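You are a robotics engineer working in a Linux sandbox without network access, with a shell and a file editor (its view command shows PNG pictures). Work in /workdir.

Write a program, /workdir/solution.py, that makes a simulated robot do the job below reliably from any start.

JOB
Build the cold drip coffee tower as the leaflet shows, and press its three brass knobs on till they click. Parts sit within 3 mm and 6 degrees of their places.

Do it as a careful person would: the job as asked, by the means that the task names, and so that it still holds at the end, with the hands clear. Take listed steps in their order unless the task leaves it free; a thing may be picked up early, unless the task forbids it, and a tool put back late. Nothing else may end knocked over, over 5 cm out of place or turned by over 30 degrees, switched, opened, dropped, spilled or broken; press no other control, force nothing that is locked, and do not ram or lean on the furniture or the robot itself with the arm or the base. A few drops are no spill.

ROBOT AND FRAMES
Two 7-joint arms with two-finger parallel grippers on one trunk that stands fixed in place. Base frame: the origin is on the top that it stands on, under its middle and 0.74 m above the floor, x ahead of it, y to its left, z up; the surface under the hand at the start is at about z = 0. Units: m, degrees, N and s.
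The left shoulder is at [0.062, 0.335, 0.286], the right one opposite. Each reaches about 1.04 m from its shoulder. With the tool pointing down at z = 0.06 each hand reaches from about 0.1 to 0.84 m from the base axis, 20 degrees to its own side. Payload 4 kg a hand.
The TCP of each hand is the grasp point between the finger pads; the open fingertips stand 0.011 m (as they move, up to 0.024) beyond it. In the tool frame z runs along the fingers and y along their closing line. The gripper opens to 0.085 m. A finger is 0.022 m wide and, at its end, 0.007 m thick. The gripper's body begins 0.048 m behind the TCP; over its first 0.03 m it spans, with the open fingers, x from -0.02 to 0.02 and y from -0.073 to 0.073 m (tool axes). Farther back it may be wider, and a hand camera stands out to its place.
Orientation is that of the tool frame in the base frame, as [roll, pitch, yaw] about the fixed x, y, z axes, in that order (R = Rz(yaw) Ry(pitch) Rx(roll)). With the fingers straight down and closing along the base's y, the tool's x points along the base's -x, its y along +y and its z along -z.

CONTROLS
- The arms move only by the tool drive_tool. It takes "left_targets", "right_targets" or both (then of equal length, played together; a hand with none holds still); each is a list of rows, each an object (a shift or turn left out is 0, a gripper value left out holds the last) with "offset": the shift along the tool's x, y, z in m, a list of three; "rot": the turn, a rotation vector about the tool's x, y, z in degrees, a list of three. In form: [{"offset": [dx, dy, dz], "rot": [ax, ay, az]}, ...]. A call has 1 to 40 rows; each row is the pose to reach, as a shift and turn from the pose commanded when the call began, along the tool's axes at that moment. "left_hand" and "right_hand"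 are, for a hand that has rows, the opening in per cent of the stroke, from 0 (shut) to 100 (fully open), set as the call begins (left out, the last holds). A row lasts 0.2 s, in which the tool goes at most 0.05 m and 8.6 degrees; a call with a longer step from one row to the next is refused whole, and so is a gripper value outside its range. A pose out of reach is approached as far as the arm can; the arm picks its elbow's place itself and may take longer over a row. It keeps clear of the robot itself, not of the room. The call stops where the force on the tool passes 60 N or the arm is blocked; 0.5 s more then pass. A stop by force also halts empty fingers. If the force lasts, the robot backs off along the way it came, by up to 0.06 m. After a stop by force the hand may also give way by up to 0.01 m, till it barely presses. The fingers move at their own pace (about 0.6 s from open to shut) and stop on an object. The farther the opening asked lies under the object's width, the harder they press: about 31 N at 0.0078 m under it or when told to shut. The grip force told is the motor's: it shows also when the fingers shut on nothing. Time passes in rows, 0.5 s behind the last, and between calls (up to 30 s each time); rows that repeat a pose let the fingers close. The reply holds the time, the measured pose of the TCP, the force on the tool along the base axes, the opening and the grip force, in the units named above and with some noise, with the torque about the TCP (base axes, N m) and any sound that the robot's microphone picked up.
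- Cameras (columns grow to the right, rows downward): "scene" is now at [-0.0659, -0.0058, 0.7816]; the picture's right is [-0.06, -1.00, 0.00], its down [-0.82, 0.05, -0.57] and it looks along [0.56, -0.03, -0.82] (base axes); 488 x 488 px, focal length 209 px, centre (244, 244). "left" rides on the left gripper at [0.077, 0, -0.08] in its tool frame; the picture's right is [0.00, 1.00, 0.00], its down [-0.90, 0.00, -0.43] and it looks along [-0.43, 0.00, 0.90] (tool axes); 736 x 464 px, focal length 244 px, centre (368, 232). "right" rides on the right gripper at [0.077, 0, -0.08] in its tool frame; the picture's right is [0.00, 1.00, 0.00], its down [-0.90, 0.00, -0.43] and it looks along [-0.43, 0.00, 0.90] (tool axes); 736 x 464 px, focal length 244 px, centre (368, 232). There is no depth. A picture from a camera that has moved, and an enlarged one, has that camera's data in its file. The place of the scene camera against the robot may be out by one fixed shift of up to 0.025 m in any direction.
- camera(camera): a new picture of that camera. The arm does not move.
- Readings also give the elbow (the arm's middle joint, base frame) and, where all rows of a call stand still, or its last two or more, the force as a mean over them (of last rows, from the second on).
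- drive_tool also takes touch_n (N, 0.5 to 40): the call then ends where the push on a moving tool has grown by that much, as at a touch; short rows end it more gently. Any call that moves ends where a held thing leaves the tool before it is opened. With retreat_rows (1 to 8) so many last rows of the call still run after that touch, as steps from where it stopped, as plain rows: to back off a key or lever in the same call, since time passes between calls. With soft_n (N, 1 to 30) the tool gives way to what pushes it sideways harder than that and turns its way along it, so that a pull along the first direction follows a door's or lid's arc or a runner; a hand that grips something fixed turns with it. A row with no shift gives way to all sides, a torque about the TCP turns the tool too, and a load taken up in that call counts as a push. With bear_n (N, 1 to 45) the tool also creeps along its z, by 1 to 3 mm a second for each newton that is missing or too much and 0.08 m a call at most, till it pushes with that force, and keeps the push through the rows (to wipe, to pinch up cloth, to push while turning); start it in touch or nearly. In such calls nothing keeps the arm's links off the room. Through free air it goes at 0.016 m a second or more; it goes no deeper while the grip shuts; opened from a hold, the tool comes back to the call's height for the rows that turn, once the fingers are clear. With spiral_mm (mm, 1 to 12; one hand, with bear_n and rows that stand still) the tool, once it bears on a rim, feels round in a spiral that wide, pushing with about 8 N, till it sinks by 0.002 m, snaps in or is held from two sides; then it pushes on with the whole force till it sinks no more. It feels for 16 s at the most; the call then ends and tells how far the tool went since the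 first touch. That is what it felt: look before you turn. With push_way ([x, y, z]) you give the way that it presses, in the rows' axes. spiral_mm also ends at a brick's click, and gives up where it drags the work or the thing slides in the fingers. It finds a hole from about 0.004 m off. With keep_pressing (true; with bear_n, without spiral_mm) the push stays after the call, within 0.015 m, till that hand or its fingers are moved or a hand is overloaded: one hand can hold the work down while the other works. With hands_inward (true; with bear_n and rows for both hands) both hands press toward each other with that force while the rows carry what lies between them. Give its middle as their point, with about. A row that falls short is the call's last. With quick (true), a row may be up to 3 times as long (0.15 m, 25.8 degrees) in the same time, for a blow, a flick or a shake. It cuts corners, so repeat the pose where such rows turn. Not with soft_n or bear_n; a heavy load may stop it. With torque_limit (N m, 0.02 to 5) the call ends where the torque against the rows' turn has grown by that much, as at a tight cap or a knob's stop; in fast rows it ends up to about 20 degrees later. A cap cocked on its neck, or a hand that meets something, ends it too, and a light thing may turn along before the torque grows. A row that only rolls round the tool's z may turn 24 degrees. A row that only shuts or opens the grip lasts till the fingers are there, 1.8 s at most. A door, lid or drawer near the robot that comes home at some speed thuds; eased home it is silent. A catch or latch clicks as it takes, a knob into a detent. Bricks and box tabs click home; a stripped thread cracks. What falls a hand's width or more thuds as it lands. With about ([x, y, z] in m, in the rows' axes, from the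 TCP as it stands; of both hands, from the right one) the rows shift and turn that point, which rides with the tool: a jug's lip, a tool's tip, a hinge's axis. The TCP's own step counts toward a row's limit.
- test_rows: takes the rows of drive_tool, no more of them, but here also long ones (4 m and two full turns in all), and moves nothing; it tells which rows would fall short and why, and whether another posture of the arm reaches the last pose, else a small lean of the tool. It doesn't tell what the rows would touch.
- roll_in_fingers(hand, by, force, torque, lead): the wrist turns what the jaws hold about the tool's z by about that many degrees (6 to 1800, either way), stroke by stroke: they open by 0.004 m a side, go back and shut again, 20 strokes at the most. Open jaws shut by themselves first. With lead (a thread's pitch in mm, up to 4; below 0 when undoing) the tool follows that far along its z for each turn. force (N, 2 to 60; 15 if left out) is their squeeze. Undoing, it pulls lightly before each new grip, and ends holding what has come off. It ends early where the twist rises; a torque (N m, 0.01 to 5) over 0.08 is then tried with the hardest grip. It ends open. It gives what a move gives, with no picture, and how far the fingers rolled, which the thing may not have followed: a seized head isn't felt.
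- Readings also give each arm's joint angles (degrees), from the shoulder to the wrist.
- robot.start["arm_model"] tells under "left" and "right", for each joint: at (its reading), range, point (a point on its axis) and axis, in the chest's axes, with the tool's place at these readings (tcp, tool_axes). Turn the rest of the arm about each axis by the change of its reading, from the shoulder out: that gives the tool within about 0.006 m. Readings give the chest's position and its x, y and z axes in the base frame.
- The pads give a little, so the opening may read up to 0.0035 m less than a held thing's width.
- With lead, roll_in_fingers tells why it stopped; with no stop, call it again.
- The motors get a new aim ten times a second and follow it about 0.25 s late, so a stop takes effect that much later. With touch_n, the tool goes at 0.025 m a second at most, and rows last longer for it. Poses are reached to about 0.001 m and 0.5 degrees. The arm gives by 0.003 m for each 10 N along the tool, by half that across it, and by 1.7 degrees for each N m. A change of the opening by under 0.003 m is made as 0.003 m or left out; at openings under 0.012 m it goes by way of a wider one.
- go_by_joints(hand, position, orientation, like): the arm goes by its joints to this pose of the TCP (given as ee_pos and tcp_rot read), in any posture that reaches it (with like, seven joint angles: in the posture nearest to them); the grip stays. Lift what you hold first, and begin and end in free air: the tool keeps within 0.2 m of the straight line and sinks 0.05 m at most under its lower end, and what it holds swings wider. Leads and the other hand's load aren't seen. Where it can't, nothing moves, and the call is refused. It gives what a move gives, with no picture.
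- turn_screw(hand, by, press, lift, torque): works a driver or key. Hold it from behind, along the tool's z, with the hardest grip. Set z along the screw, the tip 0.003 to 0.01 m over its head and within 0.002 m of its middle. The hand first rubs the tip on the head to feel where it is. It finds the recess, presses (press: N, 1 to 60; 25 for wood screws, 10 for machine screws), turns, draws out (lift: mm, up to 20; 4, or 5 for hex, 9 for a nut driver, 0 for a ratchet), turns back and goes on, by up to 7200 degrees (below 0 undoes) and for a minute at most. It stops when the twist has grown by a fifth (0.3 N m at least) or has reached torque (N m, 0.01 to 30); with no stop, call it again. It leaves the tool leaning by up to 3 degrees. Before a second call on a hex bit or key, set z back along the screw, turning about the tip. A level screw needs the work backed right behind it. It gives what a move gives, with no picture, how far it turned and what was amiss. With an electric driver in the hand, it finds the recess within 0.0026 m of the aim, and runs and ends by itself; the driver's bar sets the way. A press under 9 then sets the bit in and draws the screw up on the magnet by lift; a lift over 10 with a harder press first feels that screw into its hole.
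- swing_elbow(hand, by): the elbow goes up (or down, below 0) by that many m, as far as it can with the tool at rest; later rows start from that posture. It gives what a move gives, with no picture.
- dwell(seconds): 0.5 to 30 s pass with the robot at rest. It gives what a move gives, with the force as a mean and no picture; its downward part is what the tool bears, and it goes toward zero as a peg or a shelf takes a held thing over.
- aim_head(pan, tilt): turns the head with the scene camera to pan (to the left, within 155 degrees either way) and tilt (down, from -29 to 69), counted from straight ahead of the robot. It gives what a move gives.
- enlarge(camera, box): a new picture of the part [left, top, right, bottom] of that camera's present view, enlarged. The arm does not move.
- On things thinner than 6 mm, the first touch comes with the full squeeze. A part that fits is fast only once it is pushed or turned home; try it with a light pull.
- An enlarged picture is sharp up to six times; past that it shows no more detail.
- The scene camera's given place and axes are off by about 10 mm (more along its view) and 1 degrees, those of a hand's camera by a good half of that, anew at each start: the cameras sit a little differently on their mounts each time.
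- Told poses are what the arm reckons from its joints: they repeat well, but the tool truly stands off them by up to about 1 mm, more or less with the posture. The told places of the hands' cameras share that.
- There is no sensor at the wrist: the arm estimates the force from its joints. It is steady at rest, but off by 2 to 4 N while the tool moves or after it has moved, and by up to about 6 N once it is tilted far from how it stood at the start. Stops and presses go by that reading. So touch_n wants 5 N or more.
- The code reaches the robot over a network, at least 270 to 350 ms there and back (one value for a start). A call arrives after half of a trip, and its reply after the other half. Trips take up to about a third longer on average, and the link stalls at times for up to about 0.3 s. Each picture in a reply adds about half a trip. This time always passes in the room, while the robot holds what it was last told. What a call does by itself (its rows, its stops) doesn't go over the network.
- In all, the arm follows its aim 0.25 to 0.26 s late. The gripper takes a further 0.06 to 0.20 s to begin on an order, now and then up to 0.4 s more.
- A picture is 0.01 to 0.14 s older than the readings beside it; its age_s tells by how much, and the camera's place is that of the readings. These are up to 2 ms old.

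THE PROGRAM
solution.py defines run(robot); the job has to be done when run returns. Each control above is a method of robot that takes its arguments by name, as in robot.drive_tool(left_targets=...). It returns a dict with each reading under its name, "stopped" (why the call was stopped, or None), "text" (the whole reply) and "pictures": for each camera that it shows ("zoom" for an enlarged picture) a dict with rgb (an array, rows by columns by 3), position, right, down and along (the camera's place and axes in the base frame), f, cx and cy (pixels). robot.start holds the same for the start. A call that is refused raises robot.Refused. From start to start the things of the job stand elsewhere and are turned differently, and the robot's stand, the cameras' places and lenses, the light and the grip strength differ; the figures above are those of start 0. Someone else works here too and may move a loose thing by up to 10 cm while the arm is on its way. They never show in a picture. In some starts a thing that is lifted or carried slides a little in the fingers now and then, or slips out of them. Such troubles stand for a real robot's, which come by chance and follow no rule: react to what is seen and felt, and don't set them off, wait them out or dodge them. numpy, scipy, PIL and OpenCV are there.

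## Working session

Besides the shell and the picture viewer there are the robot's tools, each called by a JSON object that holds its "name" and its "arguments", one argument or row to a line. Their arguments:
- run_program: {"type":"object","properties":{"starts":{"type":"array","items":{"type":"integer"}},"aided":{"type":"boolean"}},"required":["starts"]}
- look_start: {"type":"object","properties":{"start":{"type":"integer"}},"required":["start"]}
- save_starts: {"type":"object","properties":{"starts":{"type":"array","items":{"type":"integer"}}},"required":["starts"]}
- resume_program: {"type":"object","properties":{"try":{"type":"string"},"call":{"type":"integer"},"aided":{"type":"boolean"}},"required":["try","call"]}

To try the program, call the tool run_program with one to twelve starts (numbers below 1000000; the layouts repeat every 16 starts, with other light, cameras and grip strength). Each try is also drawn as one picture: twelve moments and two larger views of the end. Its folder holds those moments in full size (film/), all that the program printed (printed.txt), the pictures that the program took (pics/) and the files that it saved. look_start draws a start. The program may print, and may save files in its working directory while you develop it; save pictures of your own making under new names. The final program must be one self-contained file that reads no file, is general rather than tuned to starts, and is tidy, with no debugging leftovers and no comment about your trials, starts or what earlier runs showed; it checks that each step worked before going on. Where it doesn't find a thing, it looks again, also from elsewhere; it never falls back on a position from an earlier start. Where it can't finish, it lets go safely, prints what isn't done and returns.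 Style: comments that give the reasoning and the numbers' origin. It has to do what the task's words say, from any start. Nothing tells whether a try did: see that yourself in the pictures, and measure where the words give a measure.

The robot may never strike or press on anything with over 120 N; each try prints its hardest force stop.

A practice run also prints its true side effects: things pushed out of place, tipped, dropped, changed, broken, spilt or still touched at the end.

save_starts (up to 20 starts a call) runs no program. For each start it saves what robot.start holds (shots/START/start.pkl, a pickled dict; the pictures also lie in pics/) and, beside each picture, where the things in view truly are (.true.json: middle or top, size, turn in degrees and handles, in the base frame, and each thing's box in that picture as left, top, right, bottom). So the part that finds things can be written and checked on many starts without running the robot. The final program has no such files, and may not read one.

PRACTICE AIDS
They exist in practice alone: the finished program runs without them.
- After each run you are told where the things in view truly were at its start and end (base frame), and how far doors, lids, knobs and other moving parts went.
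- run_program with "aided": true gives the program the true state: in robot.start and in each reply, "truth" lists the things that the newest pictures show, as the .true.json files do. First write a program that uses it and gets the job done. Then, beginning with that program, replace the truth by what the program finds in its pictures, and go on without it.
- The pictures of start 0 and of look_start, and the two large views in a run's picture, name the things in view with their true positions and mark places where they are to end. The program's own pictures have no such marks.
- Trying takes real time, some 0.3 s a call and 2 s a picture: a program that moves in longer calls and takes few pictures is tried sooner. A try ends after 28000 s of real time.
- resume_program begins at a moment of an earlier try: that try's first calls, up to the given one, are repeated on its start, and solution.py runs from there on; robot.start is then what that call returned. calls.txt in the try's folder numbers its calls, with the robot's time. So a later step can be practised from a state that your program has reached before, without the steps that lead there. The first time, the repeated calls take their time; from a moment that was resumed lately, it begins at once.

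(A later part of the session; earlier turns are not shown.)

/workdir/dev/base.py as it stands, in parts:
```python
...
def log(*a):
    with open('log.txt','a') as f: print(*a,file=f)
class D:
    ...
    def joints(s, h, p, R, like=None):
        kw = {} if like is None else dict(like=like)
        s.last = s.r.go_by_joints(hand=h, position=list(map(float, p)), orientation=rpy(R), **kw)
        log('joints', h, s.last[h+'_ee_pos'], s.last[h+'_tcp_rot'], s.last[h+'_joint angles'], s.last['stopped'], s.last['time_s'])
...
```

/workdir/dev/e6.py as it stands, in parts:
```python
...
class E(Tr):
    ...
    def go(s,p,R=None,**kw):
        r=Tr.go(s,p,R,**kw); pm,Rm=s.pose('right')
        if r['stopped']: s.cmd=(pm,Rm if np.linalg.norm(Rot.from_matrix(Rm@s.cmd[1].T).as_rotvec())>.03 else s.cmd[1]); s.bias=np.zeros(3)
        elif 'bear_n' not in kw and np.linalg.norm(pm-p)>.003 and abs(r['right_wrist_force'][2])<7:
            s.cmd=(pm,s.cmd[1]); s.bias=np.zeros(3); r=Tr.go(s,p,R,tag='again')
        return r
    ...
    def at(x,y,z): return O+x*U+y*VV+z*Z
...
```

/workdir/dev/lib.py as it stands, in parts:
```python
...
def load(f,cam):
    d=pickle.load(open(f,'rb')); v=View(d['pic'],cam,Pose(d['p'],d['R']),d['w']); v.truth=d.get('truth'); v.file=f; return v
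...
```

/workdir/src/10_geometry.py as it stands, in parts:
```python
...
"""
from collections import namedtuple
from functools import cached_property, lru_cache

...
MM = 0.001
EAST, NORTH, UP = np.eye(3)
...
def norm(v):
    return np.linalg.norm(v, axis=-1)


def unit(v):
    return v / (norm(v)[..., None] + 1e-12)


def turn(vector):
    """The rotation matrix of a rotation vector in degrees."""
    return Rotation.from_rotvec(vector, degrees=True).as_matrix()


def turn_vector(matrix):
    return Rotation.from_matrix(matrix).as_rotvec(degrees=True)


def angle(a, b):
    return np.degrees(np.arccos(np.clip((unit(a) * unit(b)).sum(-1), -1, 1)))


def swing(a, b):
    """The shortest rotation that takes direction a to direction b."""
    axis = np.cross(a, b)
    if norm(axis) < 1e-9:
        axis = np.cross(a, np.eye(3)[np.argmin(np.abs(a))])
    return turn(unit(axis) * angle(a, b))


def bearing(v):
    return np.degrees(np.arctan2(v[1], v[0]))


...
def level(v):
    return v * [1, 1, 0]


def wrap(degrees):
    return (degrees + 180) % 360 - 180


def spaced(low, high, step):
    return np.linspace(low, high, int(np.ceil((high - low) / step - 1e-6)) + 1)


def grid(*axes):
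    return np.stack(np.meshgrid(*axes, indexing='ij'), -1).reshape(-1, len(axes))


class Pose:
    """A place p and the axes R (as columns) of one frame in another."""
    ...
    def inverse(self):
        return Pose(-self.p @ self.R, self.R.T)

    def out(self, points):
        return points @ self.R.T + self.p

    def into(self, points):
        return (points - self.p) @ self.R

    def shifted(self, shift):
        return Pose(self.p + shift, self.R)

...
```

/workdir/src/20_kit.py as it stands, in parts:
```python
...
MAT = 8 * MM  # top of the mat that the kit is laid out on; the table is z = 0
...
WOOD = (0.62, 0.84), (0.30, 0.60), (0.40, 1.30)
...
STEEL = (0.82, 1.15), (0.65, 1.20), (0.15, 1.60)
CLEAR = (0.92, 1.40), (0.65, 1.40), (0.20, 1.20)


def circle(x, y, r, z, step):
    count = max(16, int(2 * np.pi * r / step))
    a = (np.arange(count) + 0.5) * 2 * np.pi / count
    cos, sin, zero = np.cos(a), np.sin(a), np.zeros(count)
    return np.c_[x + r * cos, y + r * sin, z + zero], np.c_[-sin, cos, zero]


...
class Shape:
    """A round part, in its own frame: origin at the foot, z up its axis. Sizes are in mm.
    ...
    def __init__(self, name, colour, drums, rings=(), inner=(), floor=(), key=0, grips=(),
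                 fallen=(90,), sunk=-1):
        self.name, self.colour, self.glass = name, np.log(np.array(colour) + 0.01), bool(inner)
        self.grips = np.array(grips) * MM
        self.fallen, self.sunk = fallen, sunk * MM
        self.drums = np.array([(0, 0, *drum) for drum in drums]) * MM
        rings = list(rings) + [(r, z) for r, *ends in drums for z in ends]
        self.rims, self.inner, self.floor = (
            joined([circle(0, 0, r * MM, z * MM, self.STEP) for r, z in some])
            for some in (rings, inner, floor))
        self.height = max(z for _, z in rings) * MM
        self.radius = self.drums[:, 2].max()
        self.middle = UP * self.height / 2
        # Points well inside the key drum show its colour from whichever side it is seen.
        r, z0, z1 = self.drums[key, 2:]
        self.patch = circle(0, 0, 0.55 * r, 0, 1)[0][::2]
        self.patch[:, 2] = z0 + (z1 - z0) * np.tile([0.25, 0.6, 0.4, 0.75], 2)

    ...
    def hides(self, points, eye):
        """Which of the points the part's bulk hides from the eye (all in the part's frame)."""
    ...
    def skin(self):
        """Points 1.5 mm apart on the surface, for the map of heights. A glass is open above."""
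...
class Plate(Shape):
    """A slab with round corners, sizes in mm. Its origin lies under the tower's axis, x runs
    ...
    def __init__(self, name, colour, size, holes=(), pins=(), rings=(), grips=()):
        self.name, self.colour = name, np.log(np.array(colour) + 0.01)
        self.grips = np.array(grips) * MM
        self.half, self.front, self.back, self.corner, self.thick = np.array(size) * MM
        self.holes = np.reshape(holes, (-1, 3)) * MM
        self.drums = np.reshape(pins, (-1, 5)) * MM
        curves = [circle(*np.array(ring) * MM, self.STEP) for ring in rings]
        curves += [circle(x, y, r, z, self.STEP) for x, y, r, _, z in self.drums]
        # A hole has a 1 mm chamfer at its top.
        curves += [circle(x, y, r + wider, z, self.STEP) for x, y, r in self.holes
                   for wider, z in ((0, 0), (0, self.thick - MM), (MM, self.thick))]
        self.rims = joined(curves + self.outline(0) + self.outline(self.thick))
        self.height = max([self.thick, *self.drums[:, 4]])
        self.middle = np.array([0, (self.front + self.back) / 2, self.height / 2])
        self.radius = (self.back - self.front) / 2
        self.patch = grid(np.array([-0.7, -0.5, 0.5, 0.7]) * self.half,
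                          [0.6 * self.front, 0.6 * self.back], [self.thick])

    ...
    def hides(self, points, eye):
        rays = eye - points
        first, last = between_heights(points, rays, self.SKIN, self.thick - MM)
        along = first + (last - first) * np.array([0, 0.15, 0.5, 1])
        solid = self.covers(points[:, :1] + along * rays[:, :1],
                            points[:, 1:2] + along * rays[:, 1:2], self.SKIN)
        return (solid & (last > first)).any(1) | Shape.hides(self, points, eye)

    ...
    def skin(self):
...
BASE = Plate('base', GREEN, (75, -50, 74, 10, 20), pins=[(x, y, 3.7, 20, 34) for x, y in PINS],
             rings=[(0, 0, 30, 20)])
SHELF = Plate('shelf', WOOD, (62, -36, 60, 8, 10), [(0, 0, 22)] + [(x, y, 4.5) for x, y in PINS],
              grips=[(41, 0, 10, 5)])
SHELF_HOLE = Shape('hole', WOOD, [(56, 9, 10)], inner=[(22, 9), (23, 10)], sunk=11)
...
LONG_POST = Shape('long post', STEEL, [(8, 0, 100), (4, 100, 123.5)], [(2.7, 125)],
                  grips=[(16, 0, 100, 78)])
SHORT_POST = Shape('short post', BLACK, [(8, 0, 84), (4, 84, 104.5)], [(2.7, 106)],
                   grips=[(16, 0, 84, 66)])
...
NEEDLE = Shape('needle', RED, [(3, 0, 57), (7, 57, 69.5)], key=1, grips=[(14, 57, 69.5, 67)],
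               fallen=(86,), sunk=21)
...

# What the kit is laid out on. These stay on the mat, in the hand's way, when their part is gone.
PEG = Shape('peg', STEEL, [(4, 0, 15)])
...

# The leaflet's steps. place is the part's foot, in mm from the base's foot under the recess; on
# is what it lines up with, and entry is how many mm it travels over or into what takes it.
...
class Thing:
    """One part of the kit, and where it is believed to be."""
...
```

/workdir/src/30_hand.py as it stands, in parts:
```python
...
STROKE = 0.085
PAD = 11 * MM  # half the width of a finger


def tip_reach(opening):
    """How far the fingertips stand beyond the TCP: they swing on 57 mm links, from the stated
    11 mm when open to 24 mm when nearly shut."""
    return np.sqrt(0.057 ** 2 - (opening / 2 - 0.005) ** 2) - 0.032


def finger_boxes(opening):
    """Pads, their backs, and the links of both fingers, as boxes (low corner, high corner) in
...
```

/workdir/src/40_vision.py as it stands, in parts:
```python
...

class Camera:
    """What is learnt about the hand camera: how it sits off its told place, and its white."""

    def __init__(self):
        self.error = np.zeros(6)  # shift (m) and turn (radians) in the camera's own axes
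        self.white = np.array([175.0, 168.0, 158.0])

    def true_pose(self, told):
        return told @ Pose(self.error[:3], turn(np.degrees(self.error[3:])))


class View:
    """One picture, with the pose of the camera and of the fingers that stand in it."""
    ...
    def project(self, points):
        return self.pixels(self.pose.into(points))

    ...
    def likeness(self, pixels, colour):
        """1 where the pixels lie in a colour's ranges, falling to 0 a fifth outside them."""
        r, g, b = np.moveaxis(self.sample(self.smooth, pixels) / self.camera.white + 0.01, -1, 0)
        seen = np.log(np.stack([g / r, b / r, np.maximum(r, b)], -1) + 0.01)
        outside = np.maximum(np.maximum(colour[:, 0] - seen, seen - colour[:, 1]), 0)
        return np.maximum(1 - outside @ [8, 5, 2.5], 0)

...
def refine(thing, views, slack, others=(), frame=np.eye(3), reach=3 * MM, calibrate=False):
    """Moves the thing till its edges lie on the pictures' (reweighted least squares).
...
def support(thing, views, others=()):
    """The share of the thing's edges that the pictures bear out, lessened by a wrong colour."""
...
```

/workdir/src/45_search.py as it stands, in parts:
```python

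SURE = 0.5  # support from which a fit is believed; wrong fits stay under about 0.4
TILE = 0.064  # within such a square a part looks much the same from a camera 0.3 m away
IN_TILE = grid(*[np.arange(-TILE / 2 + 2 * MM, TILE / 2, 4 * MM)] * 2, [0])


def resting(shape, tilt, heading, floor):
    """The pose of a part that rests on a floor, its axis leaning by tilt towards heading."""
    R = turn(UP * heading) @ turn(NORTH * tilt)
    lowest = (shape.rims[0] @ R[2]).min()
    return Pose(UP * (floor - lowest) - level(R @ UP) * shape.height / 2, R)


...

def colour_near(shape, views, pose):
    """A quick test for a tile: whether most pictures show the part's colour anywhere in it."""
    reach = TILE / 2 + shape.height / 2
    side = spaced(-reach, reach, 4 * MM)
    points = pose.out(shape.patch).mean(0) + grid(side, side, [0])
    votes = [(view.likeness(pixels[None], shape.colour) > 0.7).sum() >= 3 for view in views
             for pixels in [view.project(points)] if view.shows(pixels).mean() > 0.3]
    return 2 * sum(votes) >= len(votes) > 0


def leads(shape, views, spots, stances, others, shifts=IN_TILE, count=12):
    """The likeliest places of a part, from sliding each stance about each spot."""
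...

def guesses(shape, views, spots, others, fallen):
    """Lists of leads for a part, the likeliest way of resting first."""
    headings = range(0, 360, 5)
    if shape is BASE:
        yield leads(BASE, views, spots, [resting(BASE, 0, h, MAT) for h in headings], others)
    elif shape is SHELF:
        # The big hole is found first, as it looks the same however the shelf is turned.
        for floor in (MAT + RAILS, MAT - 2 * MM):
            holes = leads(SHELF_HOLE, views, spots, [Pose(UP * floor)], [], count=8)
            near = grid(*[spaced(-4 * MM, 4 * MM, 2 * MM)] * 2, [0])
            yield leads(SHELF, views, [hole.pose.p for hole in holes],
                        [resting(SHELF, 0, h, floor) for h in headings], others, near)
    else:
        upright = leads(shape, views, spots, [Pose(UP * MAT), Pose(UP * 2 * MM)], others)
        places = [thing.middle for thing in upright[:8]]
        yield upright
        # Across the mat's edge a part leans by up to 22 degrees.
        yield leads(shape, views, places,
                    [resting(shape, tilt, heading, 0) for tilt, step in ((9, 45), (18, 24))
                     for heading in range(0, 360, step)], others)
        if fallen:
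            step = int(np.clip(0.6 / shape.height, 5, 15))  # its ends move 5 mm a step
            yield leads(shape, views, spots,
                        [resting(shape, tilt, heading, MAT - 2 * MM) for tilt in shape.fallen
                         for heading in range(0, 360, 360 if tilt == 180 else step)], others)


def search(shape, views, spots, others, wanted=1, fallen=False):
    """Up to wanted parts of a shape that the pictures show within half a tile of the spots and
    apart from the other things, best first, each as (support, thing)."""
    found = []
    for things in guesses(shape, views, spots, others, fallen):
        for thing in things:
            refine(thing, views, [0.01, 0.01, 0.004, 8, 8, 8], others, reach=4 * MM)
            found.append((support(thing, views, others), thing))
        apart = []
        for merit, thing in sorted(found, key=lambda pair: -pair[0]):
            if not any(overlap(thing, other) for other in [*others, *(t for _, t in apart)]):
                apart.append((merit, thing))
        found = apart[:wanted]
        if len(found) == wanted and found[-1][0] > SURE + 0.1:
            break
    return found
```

View /tmp/a.png

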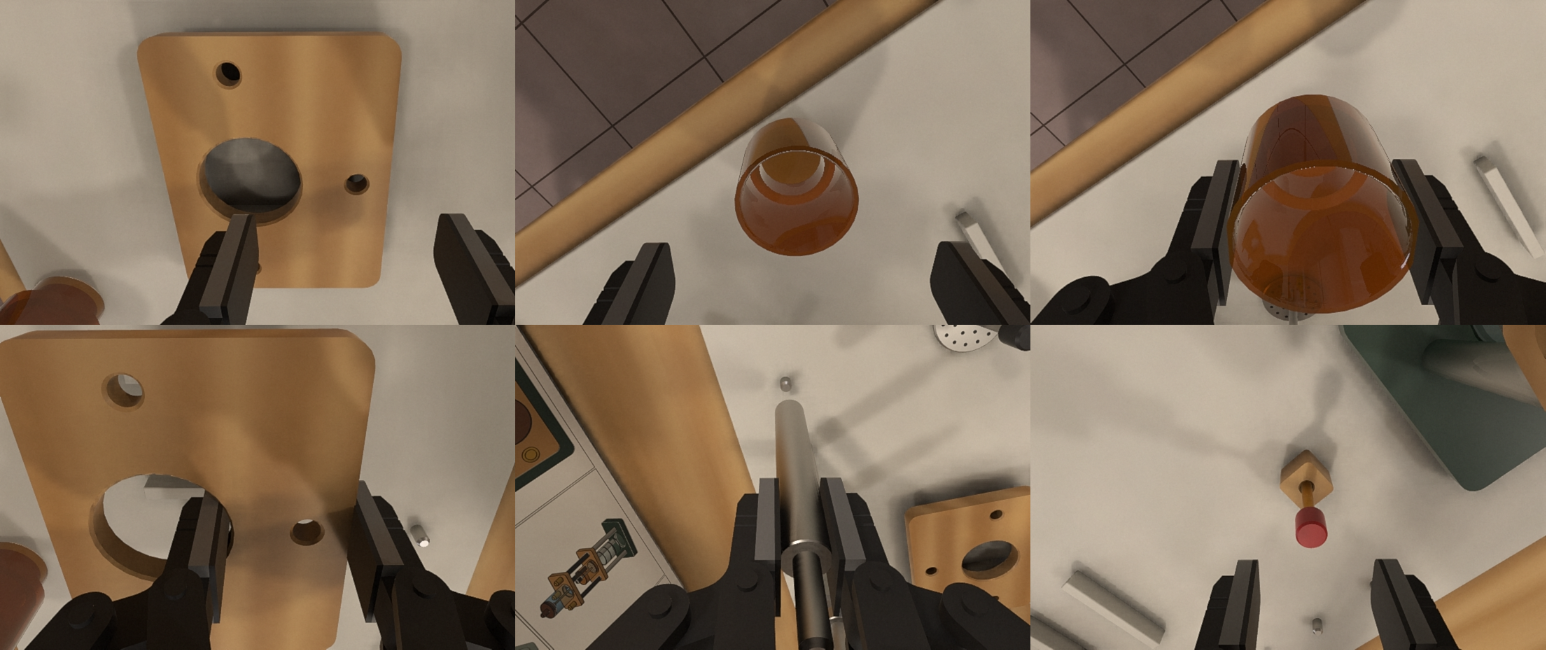

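```bash
cd /workdir; python - <<'E'
p='src/20_kit.py'; s=open(p).read()
a=s.index("# What the kit is laid out on."); b=s.index("# The leaflet's steps.")
s=s[:a]+'''# What parts are laid out on, with its shift along the part's x. These holders stay on the mat,
# in the hand's way, when their part is gone.
PEG = Shape('peg', STEEL, [(4, 0, 15)])
RAIL = Plate('rail', STEEL, (5, -25, 49, 1, 14))
HOLDERS = {LONG_POST: [(PEG, 0)], SHORT_POST: [(PEG, 0)],
           NEEDLE: [(Shape('block', WOOD, [(16, 0, 23)]), 0)],
           SHELF: [(RAIL, -44 * MM), (RAIL, 44 * MM)]}

'''+s[b:]
s=s.replace('''CLEAR = (0.92, 1.40), (0.65, 1.40), (0.20, 1.20)
''','''CLEAR = (0.92, 1.40), (0.65, 1.40), (0.20, 1.20)
WHITE = (0.95, 1.06), (0.90, 1.12), (0.70, 1.30)
''')
s=s.replace('''        self.name, self.colour, self.glass = name, np.log(np.array(colour) + 0.01), bool(inner)
''','''        self.name, self.colour, self.glass = name, colour, bool(inner)
''')
s=s.replace("self.name, self.colour = name, np.log(np.array(colour) + 0.01)","self.name, self.colour = name, colour")
s+='''
    def contains(self, points):
        points = self.pose.into(points)
        return self.shape.hides(points, points + UP * 0.1 * MM)
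'''
open(p,'w').write(s)

p='src/40_vision.py'; s=open(p).read()
s=s.replace('''        outside = np.maximum(np.maximum(colour[:, 0] - seen, seen - colour[:, 1]), 0)
''','''        low, high = np.log(np.array(colour) + 0.01).T
        outside = np.maximum(np.maximum(low - seen, seen - high), 0)
''')
s=s.replace('''    def true_pose(self, told):
''','''    def balance(self, views):
        """Takes white from the mat, the largest bright and plain area in the pictures."""
        pixels = np.vstack([view.smooth[::4, ::4].reshape(-1, 3) for view in views])
        pixels = pixels[pixels.min(1) > 0.7 * pixels.max(1)]
        self.white = np.median(pixels[pixels.sum(1) >= np.median(pixels.sum(1))], 0)

    def true_pose(self, told):
''')
s=s.replace("self.white = np.array([175.0, 168.0, 158.0])","self.white = np.full(3, 170.0)")
s+='''

def fit(thing, views, slack, others, frame=np.eye(3), starts=None):
    """Refines a thing from one or more first poses and returns the best support. The thing is
    moved only if that is sure."""
    best = 0
    for pose in starts or [thing.pose]:
        trial = Thing(thing.shape, pose)
        refine(trial, views, slack, others, frame)
        merit = support(trial, views, others)
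        if merit > max(best, SURE):
            thing.pose = trial.pose
        best = max(best, merit)
        if best > SURE + 0.2:
            break
    return best


def raised_points(a, b):
    """Points of whatever stands on the table, from two pictures taken a small step apart."""
    images = []
    for view in a, b:
        # Dividing by the surroundings takes out the change of exposure between the pictures.
        grey = view.smooth.mean(2) + 10
        images.append(np.uint8(np.clip(128 * grey / cv2.GaussianBlur(grey, (0, 0), 12), 0, 255)))
    here = cv2.goodFeaturesToTrack(images[0], 2500, 0.02, 3)
    if here is None:
        return np.zeros((0, 3))
    there = cv2.calcOpticalFlowPyrLK(*images, here, None, winSize=(11, 11))[0]
    back = cv2.calcOpticalFlowPyrLK(*images[::-1], there, None, winSize=(11, 11))[0]
    matrices = [np.array([[v.f, 0, v.centre[0]], [0, v.f, v.centre[1]], [0, 0, 1]])
                @ np.c_[v.pose.R.T, v.pose.inverse().p] for v in (a, b)]
    points = cv2.triangulatePoints(*matrices, here[:, 0].T, there[:, 0].T)
    points = (points[:3] / (points[3] + 1e-12)).T
    good = (norm(back - here)[:, 0] < 0.3) & (norm(b.project(points) - there[:, 0]) < 0.4)
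    points = points[good & (points[:, 2] > 0.025) & (points[:, 2] < a.tool.p[2] - 0.04)]
    # A wrong match lands by itself, while a real surface gives its points neighbours.
    return points[cKDTree(points).query_ball_point(points, 0.02, return_length=True) > 4]
'''
s=s.replace('''class Camera:
''','''SURE = 0.5  # support from which a fit is believed; wrong fits stay under about 0.4


class Camera:
''').replace("seeing\n\nSURE","seeing\n\nSURE")
open(p,'w').write(s)

p='src/45_search.py'; s=open(p).read()
s=s.replace("SURE = 0.5  # support from which a fit is believed; wrong fits stay under about 0.4\n","# ----------------------------------------------------------------------------------- searching\n\n")
a=s.index("def resting"); b=s.index("def colour_near")
s=s[:a]+'''def tiles(centre, reach):
    """The middles of the tiles that cover a disc on the table."""
    side = np.arange(-np.ceil(reach / TILE), np.ceil(reach / TILE) + 1) * TILE
    spots = grid(side, side, [0])
    return level(centre) + spots[norm(spots) <= reach]


def resting(shape, tilt, heading, floor):
    """The pose of a part that rests on a floor, its axis leaning by tilt towards heading."""
    R = turn(UP * heading) @ turn(NORTH * tilt)
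    lowest = (shape.rims[0] @ R[2]).min()
    return Pose(UP * (floor - lowest) - level(R @ UP) * shape.height / 2, R)


def overlap(a, b):
    """Whether two things claim the same room, so that one of them must be a false find."""
    if not (a.shape.round or b.shape.round):
        return norm(a.middle - b.middle) < a.shape.radius + b.shape.radius - 0.02
    return any(one.contains(other.pose.out(np.vstack([other.shape.patch, other.shape.middle]))
                            ).any() for one, other in ((a, b), (b, a)))


'''+s[b:]
a=s.index("def guesses"); b=s.index("def search")
s=s[:a]+'''def guesses(shape, views, spots, others, fallen):
    """Lists of leads for a part, the likeliest way of resting first."""
    headings = range(0, 360, 5)
    if shape is BASE:
        yield leads(BASE, views, spots, [resting(BASE, 0, h, MAT) for h in headings], others)
    elif shape is SHELF:
        # The big hole is found first, as it looks the same however the shelf is turned.
        for floor in (MAT + RAIL.thick, MAT - 2 * MM):
            holes = leads(SHELF_HOLE, views, spots, [Pose(UP * floor)], [], count=8)
            near = grid(*[spaced(-4 * MM, 4 * MM, 2 * MM)] * 2, [0])
            yield leads(SHELF, views, [hole.pose.p for hole in holes],
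                        [resting(SHELF, 0, h, floor) for h in headings], others, near)
    else:
        upright = leads(shape, views, spots, [Pose(UP * MAT), Pose(UP * 2 * MM)], others)
        places = [thing.middle for thing in upright[:8]]
        yield upright
        # Across the mat's edge a part leans by up to 22 degrees.
        yield leads(shape, views, places,
                    [resting(shape, tilt, heading, 0) for tilt, step in ((9, 45), (18, 24))
                     for heading in range(0, 360, step)], others)
        if fallen:
            step = int(np.clip(0.6 / shape.height, 5, 15))  # its ends move 5 mm a step
            stances = [resting(shape, tilt, heading, 0) for tilt in (0, *shape.fallen)
                       for heading in range(0, 360, step if tilt % 180 else 360)]
            floors = [(MAT, spots), (0, spots)]
            floors += [(plate.pose.p[2] + plate.shape.thick,
                        spots[norm(level(spots - plate.middle)) < plate.shape.half + TILE / 2])
                       for plate in others if not plate.shape.round]
            for floor, near in floors:
                yield leads(shape, views, near, [s.shifted(UP * floor) for s in stances], others)


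'''+s[b:]
open(p,'w').write(s)

p='src/30_hand.py'; s=open(p).read()
s+='''

@lru_cache(maxsize=None)
def hand_points(opening, width):
    """Points on the hand's surface in the tool frame, while it shuts from opening to width."""
    def faces(low, high, step):
        points = grid(*[spaced(a, b, step) for a, b in zip(low, high)])
        return points[(np.isclose(points, low) | np.isclose(points, high)).any(1)]

    longer = UP * (tip_reach(width) - tip_reach(opening))
    points = [faces(low, high + longer, 3 * MM) for low, high in finger_boxes(opening)]
    points += [faces(low, high, 6 * MM) for low, high in np.array(HAND_BOXES) * MM]
    points += [circle(0, 0, r, z, 6 * MM)[0] for r, z0, z1 in np.array(HAND_DRUMS) * MM
               for z in spaced(z0, z1, 6 * MM)]
    return np.vstack(points)
'''
s=s.replace('''PAD = 11 * MM  # half the width of a finger
''','''PAD = 11 * MM  # half the width of a finger

# The rest of the hand in mm of the tool frame, from pictures of it, with 3 mm added all round.
HAND_BOXES = [((-23, -45, -107), (23, 45, -47)),  # palm
              ((60, -16, -121), (102, 16, -75)),  # camera
              ((34, -16, -131), (71, 16, -102)),  # its strut
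              ((-59, -19, -125), (-31, 19, -82)),  # plug
              ((34, -49, -173), (82, 49, -140))]  # the wrist's own camera
HAND_DRUMS = [(41, -260, -101), (53, -360, -257)]  # flange and wrist, as (radius, from, to)
''')
open(p,'w').write(s)
E
cat > src/50_planning.py <<'E'


# ------------------------------------------------------------------------------ reach and room

SHOULDER = np.array([0.062, -0.335, 0.286])
UPPER_ARM, FOREARM, WRIST_TO_TCP = 0.421, 0.314, 0.310  # from the arm's model

Posture = namedtuple('Posture', 'elbow wrist stretch bend roll')


def pointing_down(heading):
    """Tool axes with the fingers straight down and the camera facing towards a heading."""
    return turn(UP * heading) @ np.diag([-1.0, 1, -1])


def posture(tool):
    """How the arm stands for a tool pose with its elbow up. bend and roll are the angles of its
    last two joints."""
    wrist = tool.p - WRIST_TO_TCP * tool.axis
    stretch, line = norm(wrist - SHOULDER), unit(wrist - SHOULDER)
    along = (UPPER_ARM ** 2 - FOREARM ** 2 + stretch ** 2) / (2 * stretch)
    aside = np.sqrt(max(UPPER_ARM ** 2 - along ** 2, 0))
    elbow = SHOULDER + along * line + aside * unit(UP - line[2] * line)
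    forearm = wrist - elbow
    return Posture(elbow, wrist, stretch, angle(forearm, tool.axis), bearing(forearm @ tool.R))


def in_reach(tool):
    """Whether the arm takes this pose well short of its joints' stops (elbow straight at a
    stretch of 0.735 and folded at 0.24, bend 117, roll 175) and with the wrist not straight."""
    arm = posture(tool)
    return 0.30 < arm.stretch < 0.71 and 18 < arm.bend < 110 and abs(arm.roll) < 145


def with_forearm(tool, points):
    """Points given in the tool frame, and points under the forearm, in the base frame."""
    arm = posture(tool)
    middle = arm.wrist + np.linspace(0, 1, 12)[:, None] * (arm.elbow - arm.wrist)
    under = grid([-0.025, 0, 0.025], [-0.025, 0, 0.025], [-0.05])
    return np.vstack([tool.out(points), (middle[:, None] + under).reshape(-1, 3)])


class Heights:
    """A map of how high things stand. Each further layer has them widened by one more cell.

    All counts as solid down to the table, so a hand that is clear of the map stays clear on its
    way straight up. The part about to be gripped (own) is in every layer, but isn't widened.
    """
    CELL, LAYERS = 2 * MM, 11
    CORNER, SIZE = np.array([-0.3, -1.1]), np.array([750, 900])

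    def __init__(self, points, own=np.zeros((0, 3))):
        layers = [self.drawn(points)]
        for count in range(1, self.LAYERS):
            # Squares and crosses by turns widen a point to an octagon.
            form = cv2.MORPH_RECT if count % 2 else cv2.MORPH_CROSS
            layers.append(cv2.dilate(layers[-1], cv2.getStructuringElement(form, (3, 3))))
        self.layers = np.maximum(layers, self.drawn(own))

    def cells(self, points):
        return np.clip((points[:, :2] - self.CORNER) // self.CELL, 0, self.SIZE - 1).astype(int).T

    def drawn(self, points):
        layer = np.full(self.SIZE, -1, np.float32)
        np.maximum.at(layer, tuple(self.cells(points)), points[:, 2].astype(np.float32))
        return layer

    def room(self, points):
        """How many layers the points stay above: 0 where they would strike something."""
        (i, j), z = self.cells(points), points[:, 2] - 0.5 * MM
        near = self.layers[-1, i, j] > z
        return int((self.layers[:, i[near], j[near]] <= z[near]).all(1).sum())

    def rise(self, points):
        """How far the points must rise to pass over the mat and 20 mm wide of all on it."""
        i, j = self.cells(points)
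        return (np.maximum(self.layers[-1, i, j], MAT) - points[:, 2]).max()


ROW_SHIFT, ROW_RISE, ROW_TURN = 0.033, 0.026, 7  # together still under a row's 0.05 m and 8.6


def line(start, goal, step=ROW_SHIFT):
    """Poses on the straight way from start to goal, one for each row."""
    spin = turn_vector(goal.R @ start.R.T)
    count = int(max(norm(goal.p - start.p) / step, norm(spin) / ROW_TURN)) + 1
    return [Pose(start.p + share * (goal.p - start.p), turn(share * spin) @ start.R)
            for share in np.linspace(0, 1, count + 1)[1:]]


def route(start, goal, points, heights):
    """Poses from start to goal that keep the points (tool frame) 18 mm over what they pass.

    The way goes no higher than it must, so that what slips out has only a short fall. It turns
    whichever way round keeps the last joint from its stop.
    """
    leans = [swing(-UP, pose.axis) for pose in (start, goal)]
    first, last = (bearing(-lean.T @ pose.R[:, 0]) for lean, pose in zip(leans, (start, goal)))
    lean, change = turn_vector(leans[0]), turn_vector(leans[1]) - turn_vector(leans[0])
    ways = []
    for spin in wrap(last - first) + np.array([0, 360, -360]):
        count = int(max(norm(level(goal.p - start.p)) / ROW_SHIFT,
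                        (abs(spin) + norm(change)) / ROW_TURN)) + 1
        ways.append([Pose(start.p + share * (goal.p - start.p),
                          turn(lean + share * change) @ pointing_down(first + share * spin))
                     for share in np.linspace(0, 1, count + 1)])
    way = min(ways, key=lambda way: (max(abs(posture(p).roll) for p in way) > 172, len(way)))
    z = np.array([pose.p[2] + heights.rise(with_forearm(pose, points)) + 0.018 for pose in way])
    # Each row also clears what its neighbours must, as the arm lags and rounds corners.
    z = np.max([z, np.r_[z[1:], goal.p[2]], np.r_[start.p[2], z[:-1]]], 0)
    z = np.minimum(np.maximum.accumulate(z), np.maximum.accumulate(z[::-1])[::-1])
    rows = np.arange(len(z))
    z = (z - ROW_RISE * np.abs(rows - rows[:, None])).max(1)
    way = [Pose([*pose.p[:2], height], pose.R) for pose, height in zip(way, z)]
    return line(start, way[0], ROW_RISE) + way + way[-1:] + line(way[-1], goal, ROW_RISE)


# --------------------------------------------------------------------------------------- grips

# Beside the part, the fingers open 8 mm a side to take it and 4.5 mm a side to let it go.
TAKE_GAP, LEAVE_GAP = 16 * MM, 9 * MM
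PITCHES = [0, 180] + [sign * pitch for pitch in (10, 20, 30, 45, 60, 75, 90, 110, 135, 160)
                      for sign in (1, -1)]

Hold = namedtuple('Hold', 'cost width pose')  # pose is the part's in the tool frame
Plan = namedtuple('Plan', 'cost hold take goal')  # the tool's pose to take it, the part's to end


@lru_cache(maxsize=None)
def holds(shape):
    """The ways to have a part between the pads. Best is its grip point in their middle and
    10 mm from their tips, with 12 mm of it or more touching them."""
    found = []
    for (width, bottom, top, best), pitch, flip, (x, depth) in product(
            shape.grips, PITCHES, [0] if shape.round else [0, 180],
            grid([0, -3.5, 3.5, -7, 7], [10, 13, 7, 4, 1])):
        R, tip = turn(NORTH * (180 + pitch)) @ turn(UP * flip), tip_reach(width)
        pose = Pose([x * MM, 0, tip - depth * MM] - R @ [0, shape.grip_y, best], R)
        along = pose.out(grid([0], [shape.grip_y], np.arange(bottom + MM / 2, top, MM)))
        touching = ((np.abs(along[:, 0]) < PAD) & (np.abs(along[:, 2] - tip + 0.018) < 0.018)).sum()
        if touching >= min(6, len(along)):
            cost = 0.5 * abs(depth - 10) + 0.4 * abs(x) + max(12 - touching, 0)
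            found.append(Hold(cost, width, pose))
    return found


def easiest(tools, points, heights, floor, rise, limit):
    """The tool pose that costs least, if under limit, with its cost. Tilt and a lack of room
    cost; the pose must be in reach, also lifted by rise, and keep the hand over the floor."""
    best = None
    for tool in tools:
        cost = angle(tool.axis, -UP) / 12
        if cost < min(limit, 7.6) and in_reach(tool) and in_reach(tool.shifted(UP * rise)):
            hand = with_forearm(tool, points)
            room = heights.room(hand) if hand[:, 2].min() > floor + MM else 0
            cost += 24 / 2 ** room + abs(posture(tool).roll) / 1000
            if room and cost < limit:
                best, limit = tool, cost
    return best, limit


def spins(thing):
    """The poses of a part that can't be told from its present one."""
    return [thing.pose @ Pose([0, 0, 0], turn(UP * spin))
            for spin in range(0, 360, 10 if thing.shape.round else 360)]


def plan_grip(thing, goals, entry, obstacles, limit=60):
    """The cheapest way to take a thing and set it down in one of the goals, or None."""
    starts, floor = spins(thing), np.clip(thing.skin[:, 2].min(), 0, MAT)
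    here, there = Heights(obstacles, thing.skin), Heights(obstacles)
    ups = [np.array([pose.R[2] for pose in poses]) for poses in (starts, goals)]

    def least_tilt_cost(hold):
        return [angle(up, -hold.pose.R[2]).min() / 12 for up in ups]

    best = None
    for hold in sorted(holds(thing.shape), key=lambda hold: hold.cost + sum(least_tilt_cost(hold))):
        taking, leaving = least_tilt_cost(hold)
        if hold.cost + taking + leaving >= limit:
            break
        back = hold.pose.inverse()
        take, cost = easiest([pose @ back for pose in starts],
                             hand_points(hold.width + TAKE_GAP, hold.width), here, floor, 0.15,
                             limit - hold.cost - leaving)
        if take:
            leave, more = easiest([pose @ back for pose in goals],
                                  hand_points(hold.width + LEAVE_GAP, hold.width), there, MAT,
                                  entry + 0.06, limit - hold.cost - cost)
            if leave:
                limit = hold.cost + cost + more
                best = Plan(limit, hold, take, leave @ hold.pose)
    return best
E
cat > src/60_arm.py <<'E'


# ------------------------------------------------------------------------------------- the arm

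class Mishap(Exception):
    """Something did not go as planned, and is worth another try."""


class Arm:
    """The right arm, its camera and its load. Moves are reckoned from the measured pose, so
    errors do not add up and a stop needs no bookkeeping."""

    def __init__(self, robot):
        self.robot, self.camera = robot, Camera()
        self.load = None  # the Hold of what is in the fingers
        self.clicks = 0
        self.read(robot.start)
        self.wide = View(robot.start['pictures']['right'], self.camera, self.pose, self.opening)
        self.mount = self.pose.inverse() @ self.wide.told

    @staticmethod
    def pose_in(reply, hand):
        axes = Rotation.from_euler('xyz', reply[f'{hand}_tcp_rot'], degrees=True).as_matrix()
        return Pose(reply[f'{hand}_ee_pos'], axes)

    def read(self, reply):
        self.pose, self.opening = self.pose_in(reply, 'right'), reply['right_width']
        self.clicks += len(re.findall('heard:.*(snap|click)', reply['text']))
        if self.load and (self.opening < self.load.width - 6 * MM
                          or 'left the tool' in (reply['stopped'] or '')):
            self.load = None
            raise Mishap('it slipped out of the fingers')
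        return reply

    @staticmethod
    def rows(start, path):
        return [{'offset': start.into(pose.p).tolist(),
                 'rot': turn_vector(start.R.T @ pose.R).tolist()} for pose in path]

    def drive(self, path, opening=None, **options):
        """Plays a list of poses, in as many calls as it takes. Tells whether it got to the end."""
        if opening is not None:
            options['right_hand'] = 100 * min(opening / STROKE, 1)
        while path:
            # A call takes 40 rows, and a rotation vector can't tell turns of over half a circle.
            turned = np.cumsum([norm(turn_vector(a.R.T @ b.R))
                                for a, b in zip([self.pose] + path, path[:40])])
            count = int((turned < 160).sum())
            now, path = path[:count], path[count:]
            reply = self.read(self.robot.drive_tool(right_targets=self.rows(self.pose, now),
                                                    **options))
            if reply['stopped'] or not self.is_at(now[-1], 5 * MM):
                return False
        return True

    def is_at(self, pose, near):
        return norm(pose.p - self.pose.p) < near and norm(turn_vector(pose.R.T @ self.pose.R)) < 1.5

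    def stay(self, count, **options):
        self.drive([self.pose] * count, **options)

    def set_opening(self, opening):
        self.stay(2, opening=opening)

    def lift(self, rise):
        """Goes straight up. After a press the first try may only take the force off."""
        goal = self.pose.shifted(UP * rise)
        for _ in range(3):
            if self.drive(line(self.pose, goal, 0.015)):
                return
        raise Mishap('the hand could not rise')

    def plumb(self, goal, touch, step=4 * MM):
        """Lines up over the goal and goes down to it, or till the push grows by touch (N)."""
        over = Pose([*goal.p[:2], self.pose.p[2]], goal.R)
        self.drive(line(self.pose, over, step) + line(over, goal, step), touch_n=touch)

    def look(self, points=None, box=None):
        """A picture, enlarged up to 2.5 times about the points, or of a box, or whole."""
        size = self.wide.size
        if points is not None:
            pixels = self.wide.pixels((self.pose @ self.mount).into(points))
            low, high = pixels.min(0) - 20, pixels.max(0) + 20
            half = size / 2 * np.clip(((high - low) / size).max(), 0.4, 1)
            middle = np.clip((low + high) / 2, half, size - half)
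            box = *(middle - half), *(middle + half)
        box = [int(round(edge)) for edge in box or (0, 0, *size)]
        reply = self.read(self.robot.enlarge(camera='right', box=box))
        return View(reply['pictures']['zoom'], self.camera, self.pose, self.opening)

    def park_left_arm(self):
        """One hand does the whole job, so the other waits high up on its own side."""
        start = self.pose_in(self.robot.start, 'left')
        over = Pose([*start.p[:2], max(start.p[2], LEFT_PARK[2])], start.R)
        path = line(start, over) + line(over, Pose(LEFT_PARK, start.R))
        self.read(self.robot.drive_tool(left_targets=self.rows(start, path[:40])))

    def go_home(self):
        """Rises, and takes the posture that the planning assumes: elbow up, joints mid-range."""
        self.drive(line(self.pose, Pose([*self.pose.p[:2], HOME.p[2]], self.pose.R)))
        self.read(self.robot.go_by_joints(
            hand='right', position=HOME.p.tolist(), like=HOME_JOINTS,
            orientation=Rotation.from_matrix(HOME.R).as_euler('xyz', degrees=True).tolist()))


LEFT_PARK = 0.28, 0.56, 0.36
HOME = Pose([0.43, -0.26, 0.39], pointing_down(135))  # mid-reach, over the tower and the leaflet
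HOME_JOINTS = [11, 10, 0, 80, 0, 90, -56]
E
sed -i 's/^from collections import namedtuple/import re\nfrom collections import namedtuple/; s/^from functools import cached_property, lru_cache/from functools import cached_property, lru_cache\nfrom itertools import product/' src/10_geometry.py; head -22 src/10_geometry.py; python -c "import numpy, cv2, scipy; print(numpy.__version__, cv2.__version__, scipy.__version__)"
```

```text
"""Builds the cold drip coffee tower with the right arm and the camera on its hand.

Every part is known by its shape and colour alone. It is found by laying its edges over the
pictures, looked at again just before the grip, measured in the hand above its place, lowered
till it touches, and checked in a picture once it is let go. A part that has been moved or has
slipped out of the fingers is searched for and taken again.

Lengths are in metres and angles in degrees unless a comment says otherwise.
"""
import re
from collections import namedtuple
from functools import cached_property, lru_cache
from itertools import product

import cv2
import numpy as np
from scipy.spatial import cKDTree
from scipy.spatial.transform import Rotation

MM = 0.001
EAST, NORTH, UP = np.eye(3)

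2.3.5 4.12.0 1.16.1
```

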